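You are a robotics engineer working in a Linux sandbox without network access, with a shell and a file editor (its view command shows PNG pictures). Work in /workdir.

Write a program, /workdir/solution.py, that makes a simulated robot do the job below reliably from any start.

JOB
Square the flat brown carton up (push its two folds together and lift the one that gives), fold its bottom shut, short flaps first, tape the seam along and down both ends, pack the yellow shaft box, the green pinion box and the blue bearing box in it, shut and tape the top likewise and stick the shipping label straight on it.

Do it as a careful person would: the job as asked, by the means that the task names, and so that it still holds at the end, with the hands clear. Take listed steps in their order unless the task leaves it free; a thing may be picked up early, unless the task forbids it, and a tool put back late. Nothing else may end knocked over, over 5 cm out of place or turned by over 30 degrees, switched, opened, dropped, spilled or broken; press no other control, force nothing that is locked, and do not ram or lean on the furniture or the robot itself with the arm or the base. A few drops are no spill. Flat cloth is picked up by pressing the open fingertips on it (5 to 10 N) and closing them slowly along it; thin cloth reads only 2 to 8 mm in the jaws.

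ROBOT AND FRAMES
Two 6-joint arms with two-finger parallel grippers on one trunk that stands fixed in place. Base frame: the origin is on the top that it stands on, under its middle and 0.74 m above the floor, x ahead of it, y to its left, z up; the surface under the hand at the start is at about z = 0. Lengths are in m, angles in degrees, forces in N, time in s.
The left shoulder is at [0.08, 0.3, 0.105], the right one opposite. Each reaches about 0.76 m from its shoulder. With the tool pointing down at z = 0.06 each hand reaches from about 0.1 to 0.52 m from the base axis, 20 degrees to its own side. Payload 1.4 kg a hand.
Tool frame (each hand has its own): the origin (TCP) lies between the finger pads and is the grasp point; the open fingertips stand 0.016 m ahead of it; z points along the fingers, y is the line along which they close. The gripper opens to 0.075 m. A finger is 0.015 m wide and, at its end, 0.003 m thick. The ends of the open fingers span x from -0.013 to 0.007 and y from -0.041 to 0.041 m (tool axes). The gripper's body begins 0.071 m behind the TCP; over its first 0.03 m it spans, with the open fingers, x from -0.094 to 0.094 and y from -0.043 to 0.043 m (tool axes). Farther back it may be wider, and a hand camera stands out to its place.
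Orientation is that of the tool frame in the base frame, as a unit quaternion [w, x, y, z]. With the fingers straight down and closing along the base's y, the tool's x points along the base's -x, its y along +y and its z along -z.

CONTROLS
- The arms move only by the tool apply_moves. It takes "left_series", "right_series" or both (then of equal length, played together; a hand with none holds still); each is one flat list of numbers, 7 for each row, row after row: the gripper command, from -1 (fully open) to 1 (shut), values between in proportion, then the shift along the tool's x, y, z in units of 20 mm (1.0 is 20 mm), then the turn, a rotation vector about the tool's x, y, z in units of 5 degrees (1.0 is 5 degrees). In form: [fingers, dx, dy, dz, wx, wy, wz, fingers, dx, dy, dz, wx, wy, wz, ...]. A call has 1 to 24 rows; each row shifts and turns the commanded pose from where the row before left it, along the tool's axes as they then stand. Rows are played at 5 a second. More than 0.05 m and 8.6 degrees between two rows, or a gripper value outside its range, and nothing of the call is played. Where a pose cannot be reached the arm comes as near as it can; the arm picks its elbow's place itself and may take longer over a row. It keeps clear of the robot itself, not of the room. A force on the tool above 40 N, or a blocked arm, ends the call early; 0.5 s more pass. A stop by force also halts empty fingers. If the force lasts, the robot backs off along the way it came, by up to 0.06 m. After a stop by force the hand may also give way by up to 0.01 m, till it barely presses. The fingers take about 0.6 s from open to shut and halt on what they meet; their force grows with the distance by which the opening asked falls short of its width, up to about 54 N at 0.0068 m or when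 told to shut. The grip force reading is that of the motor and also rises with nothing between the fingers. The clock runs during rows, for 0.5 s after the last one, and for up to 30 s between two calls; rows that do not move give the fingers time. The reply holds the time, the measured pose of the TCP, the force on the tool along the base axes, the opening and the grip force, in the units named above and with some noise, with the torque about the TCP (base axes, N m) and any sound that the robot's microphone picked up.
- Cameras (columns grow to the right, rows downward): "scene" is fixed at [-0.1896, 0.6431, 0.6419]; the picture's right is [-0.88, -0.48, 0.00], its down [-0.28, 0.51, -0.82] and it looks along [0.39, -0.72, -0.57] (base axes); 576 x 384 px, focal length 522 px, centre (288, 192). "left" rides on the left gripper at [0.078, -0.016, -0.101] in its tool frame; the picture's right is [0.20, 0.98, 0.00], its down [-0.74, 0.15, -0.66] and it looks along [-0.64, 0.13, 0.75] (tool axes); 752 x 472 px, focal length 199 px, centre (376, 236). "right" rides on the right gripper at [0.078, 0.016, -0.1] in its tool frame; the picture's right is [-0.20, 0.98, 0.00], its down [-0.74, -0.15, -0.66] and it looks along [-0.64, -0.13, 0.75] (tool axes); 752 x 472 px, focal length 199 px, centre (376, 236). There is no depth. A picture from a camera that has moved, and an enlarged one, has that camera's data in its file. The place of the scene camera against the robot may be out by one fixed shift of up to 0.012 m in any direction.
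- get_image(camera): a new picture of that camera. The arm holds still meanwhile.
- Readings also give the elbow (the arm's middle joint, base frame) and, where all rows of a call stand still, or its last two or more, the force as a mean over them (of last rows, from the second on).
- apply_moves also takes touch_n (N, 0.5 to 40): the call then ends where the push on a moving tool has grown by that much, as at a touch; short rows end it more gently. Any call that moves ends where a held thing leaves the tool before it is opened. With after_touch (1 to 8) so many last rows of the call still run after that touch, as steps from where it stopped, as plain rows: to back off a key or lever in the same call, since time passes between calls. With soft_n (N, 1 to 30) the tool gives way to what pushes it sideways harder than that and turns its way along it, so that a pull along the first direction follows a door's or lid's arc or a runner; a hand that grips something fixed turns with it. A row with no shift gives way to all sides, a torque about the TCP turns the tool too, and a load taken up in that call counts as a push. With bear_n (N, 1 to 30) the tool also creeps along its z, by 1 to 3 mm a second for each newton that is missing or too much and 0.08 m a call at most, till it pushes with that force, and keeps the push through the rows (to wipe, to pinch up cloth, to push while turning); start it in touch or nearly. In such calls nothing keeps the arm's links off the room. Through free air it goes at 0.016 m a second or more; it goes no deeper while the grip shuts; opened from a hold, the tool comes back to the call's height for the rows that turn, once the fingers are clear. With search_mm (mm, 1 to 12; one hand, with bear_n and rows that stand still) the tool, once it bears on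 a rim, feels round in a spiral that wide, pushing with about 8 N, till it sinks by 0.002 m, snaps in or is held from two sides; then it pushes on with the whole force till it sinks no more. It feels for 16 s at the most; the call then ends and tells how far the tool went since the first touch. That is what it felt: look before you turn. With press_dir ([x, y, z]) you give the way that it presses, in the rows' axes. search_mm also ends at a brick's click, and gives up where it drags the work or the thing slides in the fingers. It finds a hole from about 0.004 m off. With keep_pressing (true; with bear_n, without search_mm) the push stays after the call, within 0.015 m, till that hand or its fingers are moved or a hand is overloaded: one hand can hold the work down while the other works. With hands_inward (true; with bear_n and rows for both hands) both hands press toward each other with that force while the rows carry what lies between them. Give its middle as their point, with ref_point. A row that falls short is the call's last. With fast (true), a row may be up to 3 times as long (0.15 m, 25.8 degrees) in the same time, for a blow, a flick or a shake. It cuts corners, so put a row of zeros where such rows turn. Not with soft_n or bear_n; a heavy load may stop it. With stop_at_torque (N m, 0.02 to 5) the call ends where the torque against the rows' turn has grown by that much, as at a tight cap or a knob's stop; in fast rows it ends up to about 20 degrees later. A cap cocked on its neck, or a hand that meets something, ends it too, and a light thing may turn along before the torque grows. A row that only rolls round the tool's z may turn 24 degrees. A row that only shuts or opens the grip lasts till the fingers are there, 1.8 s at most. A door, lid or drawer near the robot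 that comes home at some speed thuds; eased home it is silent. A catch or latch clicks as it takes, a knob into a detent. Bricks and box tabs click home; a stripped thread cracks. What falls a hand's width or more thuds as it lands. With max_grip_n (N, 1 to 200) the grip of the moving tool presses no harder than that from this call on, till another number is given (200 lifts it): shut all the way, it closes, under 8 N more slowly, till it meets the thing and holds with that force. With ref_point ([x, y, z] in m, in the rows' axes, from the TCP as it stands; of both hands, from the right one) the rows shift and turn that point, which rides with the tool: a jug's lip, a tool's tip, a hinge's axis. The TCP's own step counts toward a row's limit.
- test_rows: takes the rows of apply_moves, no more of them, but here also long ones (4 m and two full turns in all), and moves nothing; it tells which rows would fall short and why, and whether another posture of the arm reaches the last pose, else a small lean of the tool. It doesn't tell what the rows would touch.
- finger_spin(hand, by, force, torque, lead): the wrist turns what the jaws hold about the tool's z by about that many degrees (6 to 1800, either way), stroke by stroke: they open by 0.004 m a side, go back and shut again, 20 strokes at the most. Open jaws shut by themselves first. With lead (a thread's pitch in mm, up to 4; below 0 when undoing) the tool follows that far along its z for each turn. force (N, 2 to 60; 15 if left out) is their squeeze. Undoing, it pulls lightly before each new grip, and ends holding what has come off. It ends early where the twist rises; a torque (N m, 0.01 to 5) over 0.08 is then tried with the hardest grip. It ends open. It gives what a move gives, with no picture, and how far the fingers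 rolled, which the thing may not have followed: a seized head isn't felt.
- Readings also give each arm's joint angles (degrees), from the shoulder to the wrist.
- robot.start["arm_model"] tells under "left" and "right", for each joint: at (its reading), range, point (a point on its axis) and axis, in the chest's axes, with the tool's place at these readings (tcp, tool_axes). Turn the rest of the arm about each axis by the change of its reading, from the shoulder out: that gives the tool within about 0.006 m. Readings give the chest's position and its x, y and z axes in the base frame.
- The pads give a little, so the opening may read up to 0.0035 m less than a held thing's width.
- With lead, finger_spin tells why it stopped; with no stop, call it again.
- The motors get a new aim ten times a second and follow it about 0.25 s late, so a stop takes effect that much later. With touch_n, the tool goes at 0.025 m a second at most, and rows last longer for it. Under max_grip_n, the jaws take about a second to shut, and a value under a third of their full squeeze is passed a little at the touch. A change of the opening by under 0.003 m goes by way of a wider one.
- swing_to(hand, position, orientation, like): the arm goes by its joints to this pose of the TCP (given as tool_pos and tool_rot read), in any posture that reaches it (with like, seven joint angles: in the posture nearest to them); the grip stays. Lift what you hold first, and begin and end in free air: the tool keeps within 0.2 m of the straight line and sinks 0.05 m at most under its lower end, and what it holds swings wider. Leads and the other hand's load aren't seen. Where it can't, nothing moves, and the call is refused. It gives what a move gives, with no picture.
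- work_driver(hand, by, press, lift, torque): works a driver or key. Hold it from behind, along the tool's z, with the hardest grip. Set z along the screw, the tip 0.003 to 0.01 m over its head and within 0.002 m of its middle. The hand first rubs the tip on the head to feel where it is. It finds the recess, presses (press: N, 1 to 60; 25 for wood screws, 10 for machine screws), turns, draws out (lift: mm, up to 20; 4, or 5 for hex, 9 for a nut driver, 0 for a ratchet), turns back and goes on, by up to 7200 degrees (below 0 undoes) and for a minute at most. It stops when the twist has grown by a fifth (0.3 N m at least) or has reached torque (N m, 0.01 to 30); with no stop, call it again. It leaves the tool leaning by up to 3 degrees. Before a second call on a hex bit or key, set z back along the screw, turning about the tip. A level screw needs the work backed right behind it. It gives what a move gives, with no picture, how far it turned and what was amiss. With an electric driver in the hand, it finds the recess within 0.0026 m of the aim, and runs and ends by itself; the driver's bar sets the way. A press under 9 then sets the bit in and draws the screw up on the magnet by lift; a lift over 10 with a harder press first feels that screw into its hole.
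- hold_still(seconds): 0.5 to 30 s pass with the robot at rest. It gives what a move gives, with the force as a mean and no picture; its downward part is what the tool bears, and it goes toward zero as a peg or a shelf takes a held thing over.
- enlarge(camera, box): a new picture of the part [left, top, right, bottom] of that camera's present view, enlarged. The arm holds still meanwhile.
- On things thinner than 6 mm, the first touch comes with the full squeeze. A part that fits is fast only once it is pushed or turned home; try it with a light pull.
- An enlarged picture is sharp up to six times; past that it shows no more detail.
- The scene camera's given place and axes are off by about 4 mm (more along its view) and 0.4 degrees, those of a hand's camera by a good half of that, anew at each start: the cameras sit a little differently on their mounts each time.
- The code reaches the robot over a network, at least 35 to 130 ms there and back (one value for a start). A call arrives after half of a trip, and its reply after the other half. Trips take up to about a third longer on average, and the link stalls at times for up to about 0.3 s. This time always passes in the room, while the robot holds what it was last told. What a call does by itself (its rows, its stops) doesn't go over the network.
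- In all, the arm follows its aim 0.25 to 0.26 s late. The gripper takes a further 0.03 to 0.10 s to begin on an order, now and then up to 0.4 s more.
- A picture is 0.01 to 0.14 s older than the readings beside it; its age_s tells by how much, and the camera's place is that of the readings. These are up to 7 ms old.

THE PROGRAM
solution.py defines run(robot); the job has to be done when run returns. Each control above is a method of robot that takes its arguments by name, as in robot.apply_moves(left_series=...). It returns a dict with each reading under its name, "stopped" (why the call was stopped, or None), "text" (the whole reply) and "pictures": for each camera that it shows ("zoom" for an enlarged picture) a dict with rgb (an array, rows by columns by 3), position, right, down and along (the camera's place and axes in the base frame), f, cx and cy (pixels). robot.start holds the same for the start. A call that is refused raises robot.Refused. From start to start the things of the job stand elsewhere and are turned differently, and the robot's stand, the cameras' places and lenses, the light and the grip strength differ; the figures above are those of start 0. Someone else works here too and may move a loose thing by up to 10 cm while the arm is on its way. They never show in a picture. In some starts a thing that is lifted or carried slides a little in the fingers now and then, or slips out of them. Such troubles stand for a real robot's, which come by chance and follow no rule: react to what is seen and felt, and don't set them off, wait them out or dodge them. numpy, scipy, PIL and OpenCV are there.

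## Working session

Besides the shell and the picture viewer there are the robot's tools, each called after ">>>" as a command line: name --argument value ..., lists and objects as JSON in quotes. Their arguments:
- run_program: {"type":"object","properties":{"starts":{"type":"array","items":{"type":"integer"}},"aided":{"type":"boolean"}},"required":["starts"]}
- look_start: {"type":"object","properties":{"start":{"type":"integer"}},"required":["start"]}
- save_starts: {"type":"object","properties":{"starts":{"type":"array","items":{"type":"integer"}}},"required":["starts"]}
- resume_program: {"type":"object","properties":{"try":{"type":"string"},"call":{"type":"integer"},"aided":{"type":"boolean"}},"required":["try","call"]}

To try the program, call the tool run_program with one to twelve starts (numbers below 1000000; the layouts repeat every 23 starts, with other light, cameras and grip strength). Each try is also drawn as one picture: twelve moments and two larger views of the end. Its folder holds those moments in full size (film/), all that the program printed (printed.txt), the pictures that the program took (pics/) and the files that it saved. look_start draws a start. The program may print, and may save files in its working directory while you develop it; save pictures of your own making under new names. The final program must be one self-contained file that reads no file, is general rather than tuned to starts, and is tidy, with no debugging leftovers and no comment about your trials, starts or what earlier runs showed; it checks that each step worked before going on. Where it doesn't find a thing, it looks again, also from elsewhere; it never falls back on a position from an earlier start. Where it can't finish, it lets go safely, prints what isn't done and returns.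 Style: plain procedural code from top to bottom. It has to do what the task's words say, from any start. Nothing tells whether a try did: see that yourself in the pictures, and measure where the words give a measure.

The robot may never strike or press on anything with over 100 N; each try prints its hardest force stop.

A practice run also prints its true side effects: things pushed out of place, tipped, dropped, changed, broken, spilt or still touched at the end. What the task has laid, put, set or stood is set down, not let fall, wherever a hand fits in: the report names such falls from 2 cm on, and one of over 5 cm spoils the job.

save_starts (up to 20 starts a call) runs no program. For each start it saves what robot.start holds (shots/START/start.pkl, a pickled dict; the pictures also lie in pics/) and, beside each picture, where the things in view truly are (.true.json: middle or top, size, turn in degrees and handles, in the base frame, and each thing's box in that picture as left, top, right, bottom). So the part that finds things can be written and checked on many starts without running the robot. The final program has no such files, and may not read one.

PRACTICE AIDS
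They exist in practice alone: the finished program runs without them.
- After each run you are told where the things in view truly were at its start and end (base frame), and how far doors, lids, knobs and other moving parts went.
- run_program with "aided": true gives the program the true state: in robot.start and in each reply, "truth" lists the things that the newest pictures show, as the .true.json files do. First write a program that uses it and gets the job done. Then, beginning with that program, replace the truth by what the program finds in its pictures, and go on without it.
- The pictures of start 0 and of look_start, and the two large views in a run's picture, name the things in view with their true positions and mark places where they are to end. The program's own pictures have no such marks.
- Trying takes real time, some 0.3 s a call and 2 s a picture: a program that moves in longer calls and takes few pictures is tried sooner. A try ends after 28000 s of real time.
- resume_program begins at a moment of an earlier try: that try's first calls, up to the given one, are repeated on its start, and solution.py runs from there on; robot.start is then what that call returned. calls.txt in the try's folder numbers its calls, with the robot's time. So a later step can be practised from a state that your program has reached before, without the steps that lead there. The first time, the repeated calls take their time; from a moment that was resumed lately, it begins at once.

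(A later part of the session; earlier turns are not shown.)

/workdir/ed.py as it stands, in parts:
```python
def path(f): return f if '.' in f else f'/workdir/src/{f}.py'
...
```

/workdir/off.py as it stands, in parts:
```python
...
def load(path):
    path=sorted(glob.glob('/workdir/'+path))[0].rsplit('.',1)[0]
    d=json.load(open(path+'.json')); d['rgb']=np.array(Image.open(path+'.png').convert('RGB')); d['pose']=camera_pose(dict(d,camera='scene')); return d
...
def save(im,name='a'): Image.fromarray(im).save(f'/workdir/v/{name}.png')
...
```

View /workdir/v/ends098.png

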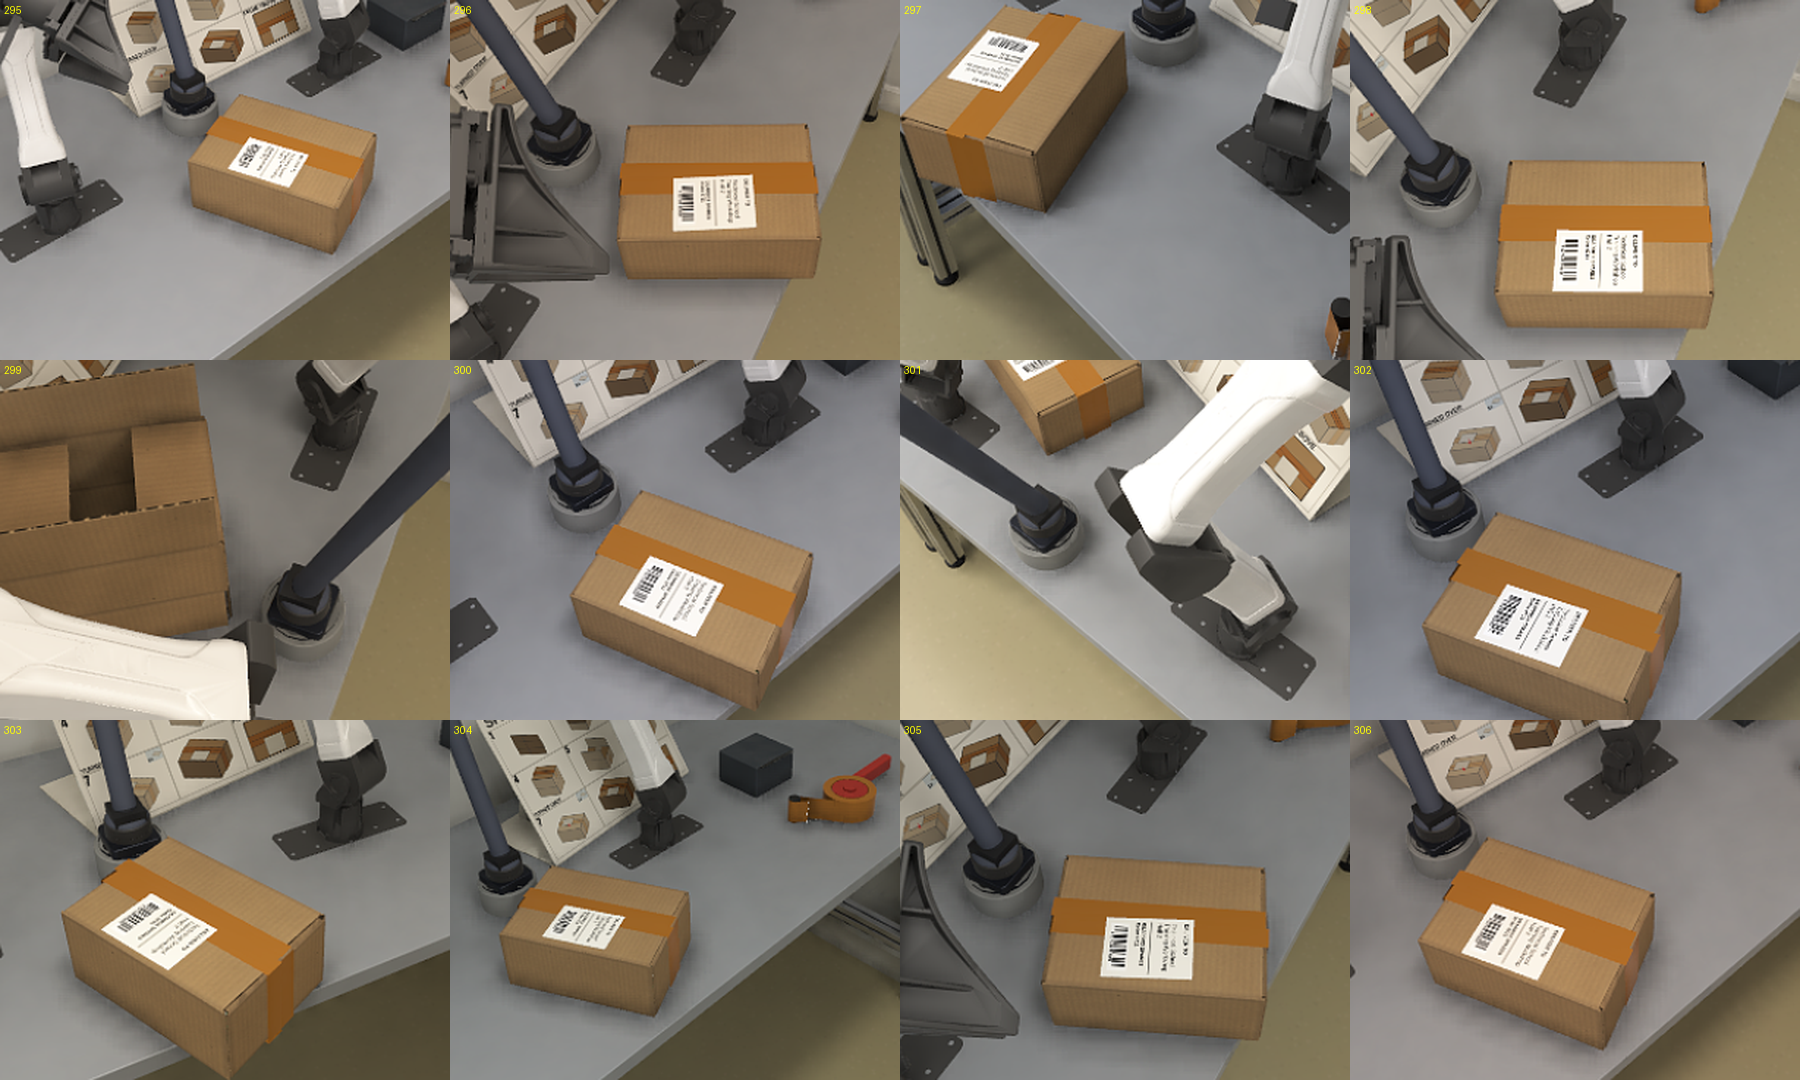

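View /workdir/runs/098_start299/film.png

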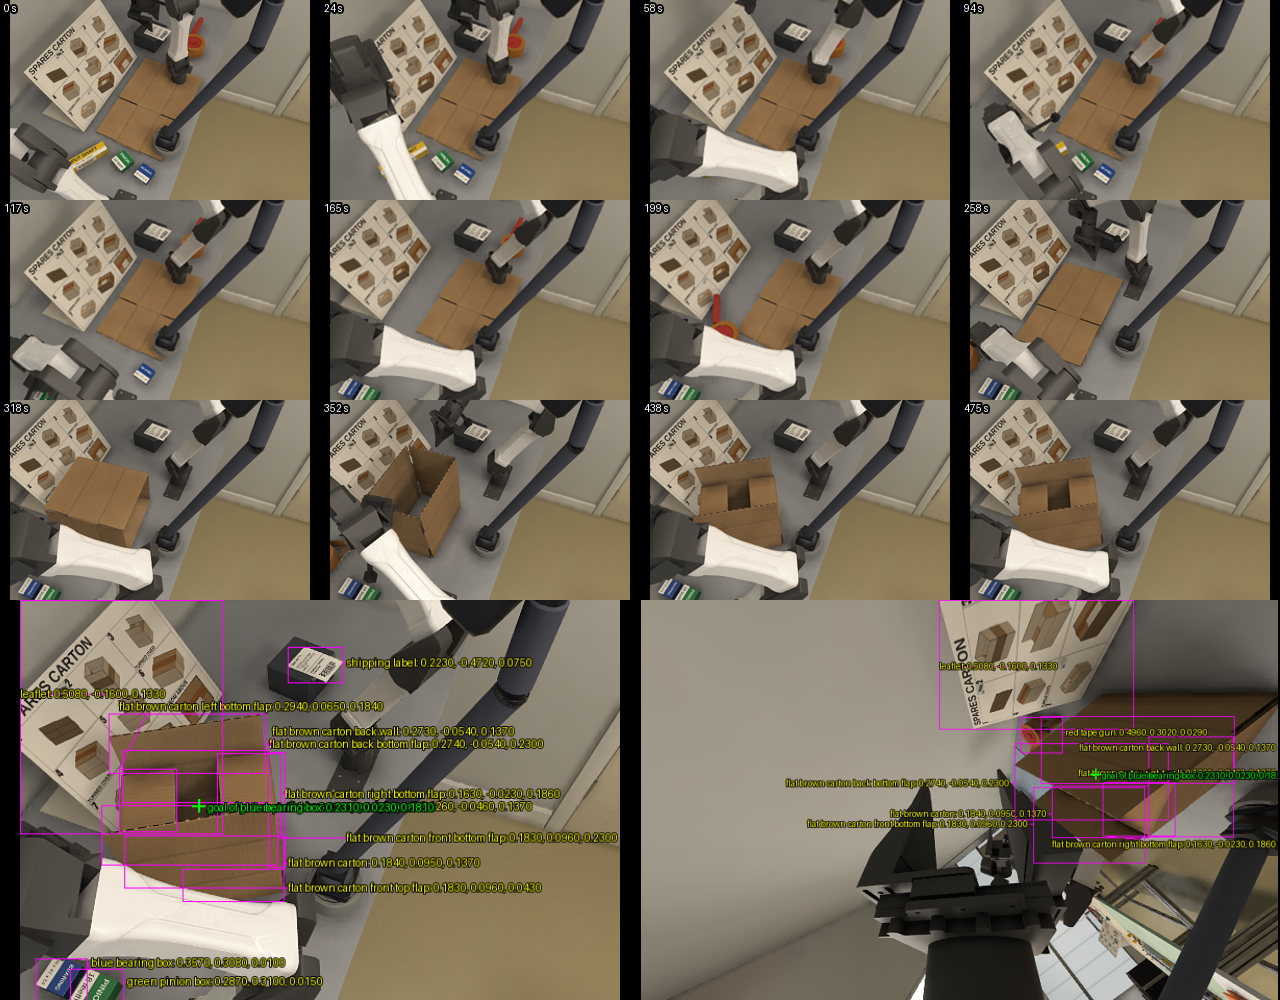

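```bash
cd /workdir; python3 - <<'E'
from PIL import Image, ImageDraw
import glob,os,re,numpy as np
ok=[n for n in range(295,307) if n!=299]
M=Image.new('RGB',(6*320,4*230)); k=0
def add(im,t,g=1.0):
    global k
    im=Image.fromarray(np.uint8(np.clip(np.array(im.convert('RGB'))*g,0,255))).resize((320,230),Image.LANCZOS); ImageDraw.Draw(im).text((4,4),t,fill='yellow'); M.paste(im,(k%6*320,k//6*230)); k+=1
for n in ok:
    fs=sorted(glob.glob(f'runs/098_start{n}/pics/*.png'),key=lambda f:int(os.path.basename(f).split('_')[0]))
    s=''.join(os.path.basename(f).split('_')[1][0] for f in fs)
    m=list(re.finditer(r'llrslr',s)); 
    add(Image.open(fs[m[-2].start()+3]).crop((100,60,480,333)),f'{n} bottom')
    p=[x for x in re.finditer(r'(rsrsrsr+s|lslslsl+s|rsrsr+s|lslsl+s)',s) if m[-2].start()<x.start()<m[-1].start()]
    add(Image.open(fs[p[-1].end()-2]).crop((150,0,650,360)),f'{n} inside',1.3)
add(Image.open(sorted(glob.glob('runs/098_start301/film/11_*'))[0]).crop((100,0,380,200)),'301 end')
M.save('v/a.png')
E
```

```text
Traceback (most recent call last):
  File "<stdin>", line 14, in <module>
IndexError: list index out of range
```

View /workdir/v/a.png

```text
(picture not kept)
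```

```bash
cd /workdir; python3 - <<'E'
from PIL import Image, ImageDraw
import glob,os,re,json,numpy as np
ok=[n for n in range(295,307) if n!=299]
M=Image.new('RGB',(6*320,4*230)); k=0
def add(im,t,g=1.0):
    global k
    im=Image.fromarray(np.uint8(np.clip(np.array(im.convert('RGB'))*g,0,255))).resize((320,230),Image.LANCZOS); ImageDraw.Draw(im).text((4,4),t,fill='yellow'); M.paste(im,(k%6*320,k//6*230)); k+=1
def around(f,P,size):
    j=json.load(open(f[:-3]+'json')); d=np.subtract(P,j['position']); z=d@j['along']
    u,v,r=j['cx']+j['f']*(d@j['right'])/z,j['cy']+j['f']*(d@j['down'])/z,j['f']*size/z
    return Image.open(f).crop((int(u-r),int(v-r*.72),int(u+r),int(v+r*.72)))
for n in ok:
    fs=sorted(glob.glob(f'runs/098_start{n}/pics/*.png'),key=lambda f:int(os.path.basename(f).split('_')[0]))
    s=''.join(os.path.basename(f).split('_')[1][0] for f in fs)
    pos=np.array([json.load(open(f[:-3]+'json'))['position'] for f in fs])
    b=[m.start()+3 for m in re.finditer('llrs',s) if m.start()>30][0]
    i=b+int(np.argmin(np.linalg.norm(pos[b:]-(0.25,0,0.365),axis=1)))
    add(around(fs[b],(0.24,0.01,0.12),0.24),f'{n} bottom'); add(around(fs[i],(0.25,0,0.02),0.22),f'{n} inside',1.4)
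add(Image.open(sorted(glob.glob('runs/098_start301/film/11_*'))[0]).crop((100,0,380,200)),'301 end')
M.save('v/check098.png')
E
```

```text
(no output)
```

View /workdir/v/check098.png

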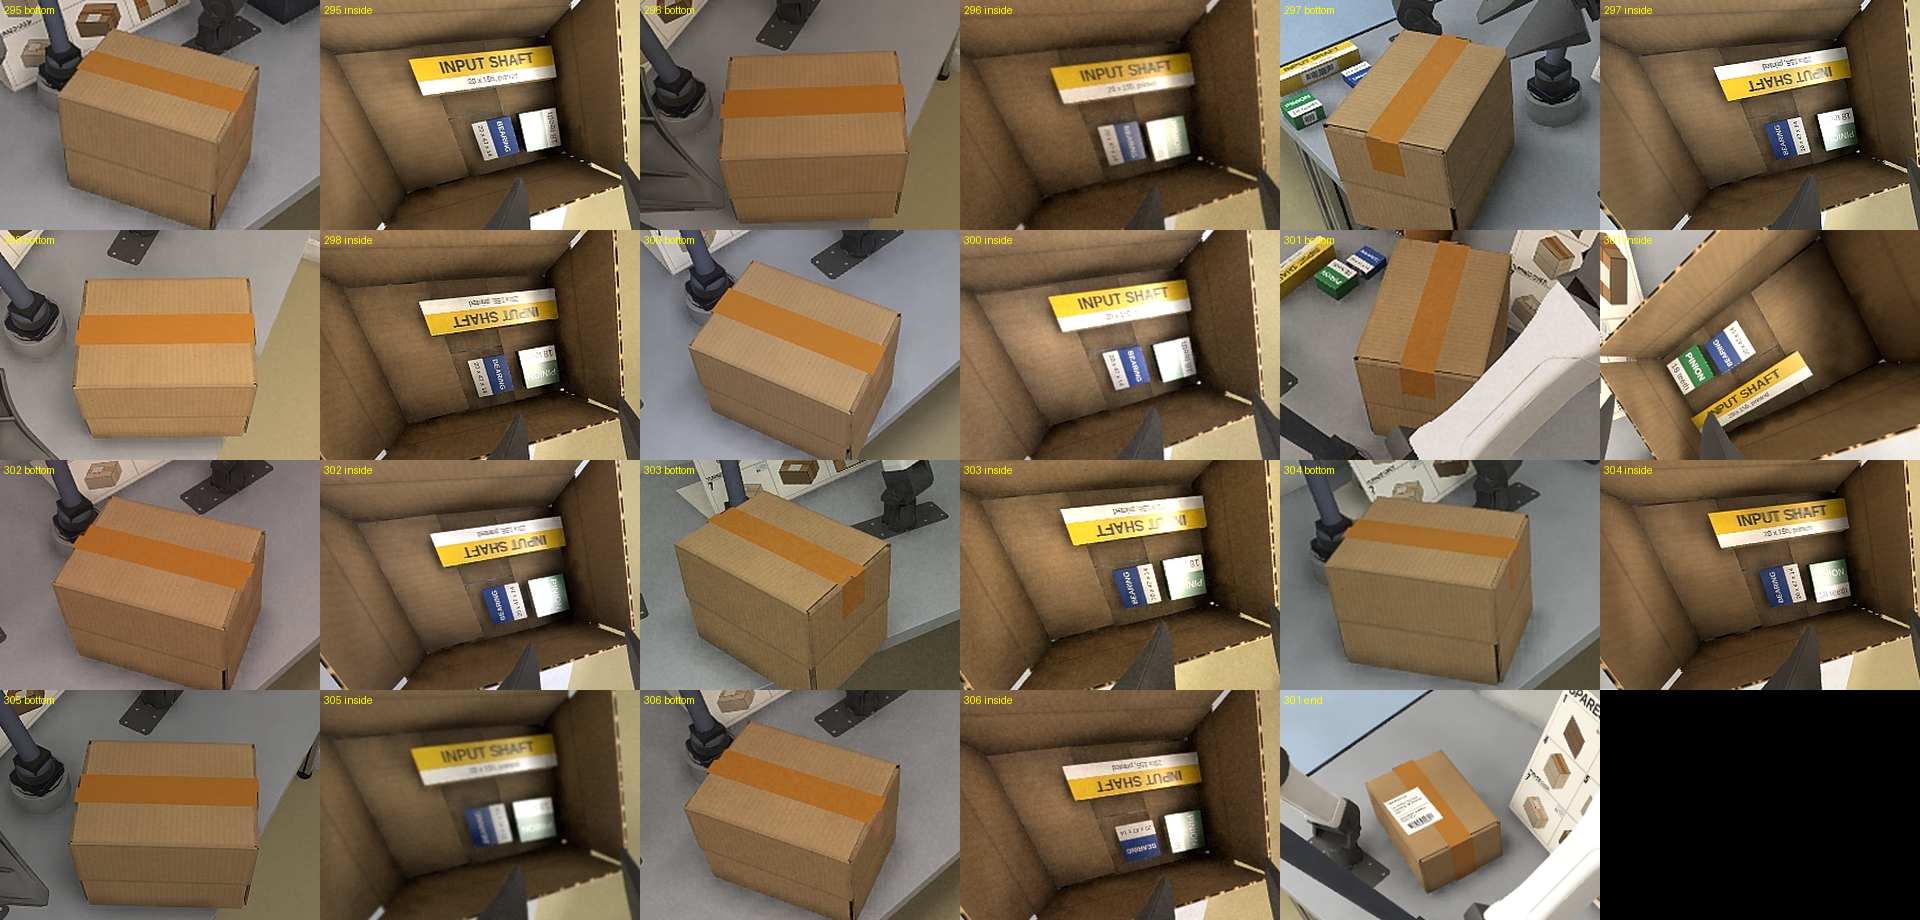

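```bash
cd /workdir; cmp solution.py runs/098_start306/solution.py && echo "solution.py is the tested version"; grep -E "^(import|from) " solution.py; grep -c -E "DBG|truth|pickle|open\(" solution.py
```

```text
solution.py is the tested version
import re
import cv2
import numpy as np
from scipy.sparse.csgraph import dijkstra
from scipy.spatial.transform import Rotation
0
```

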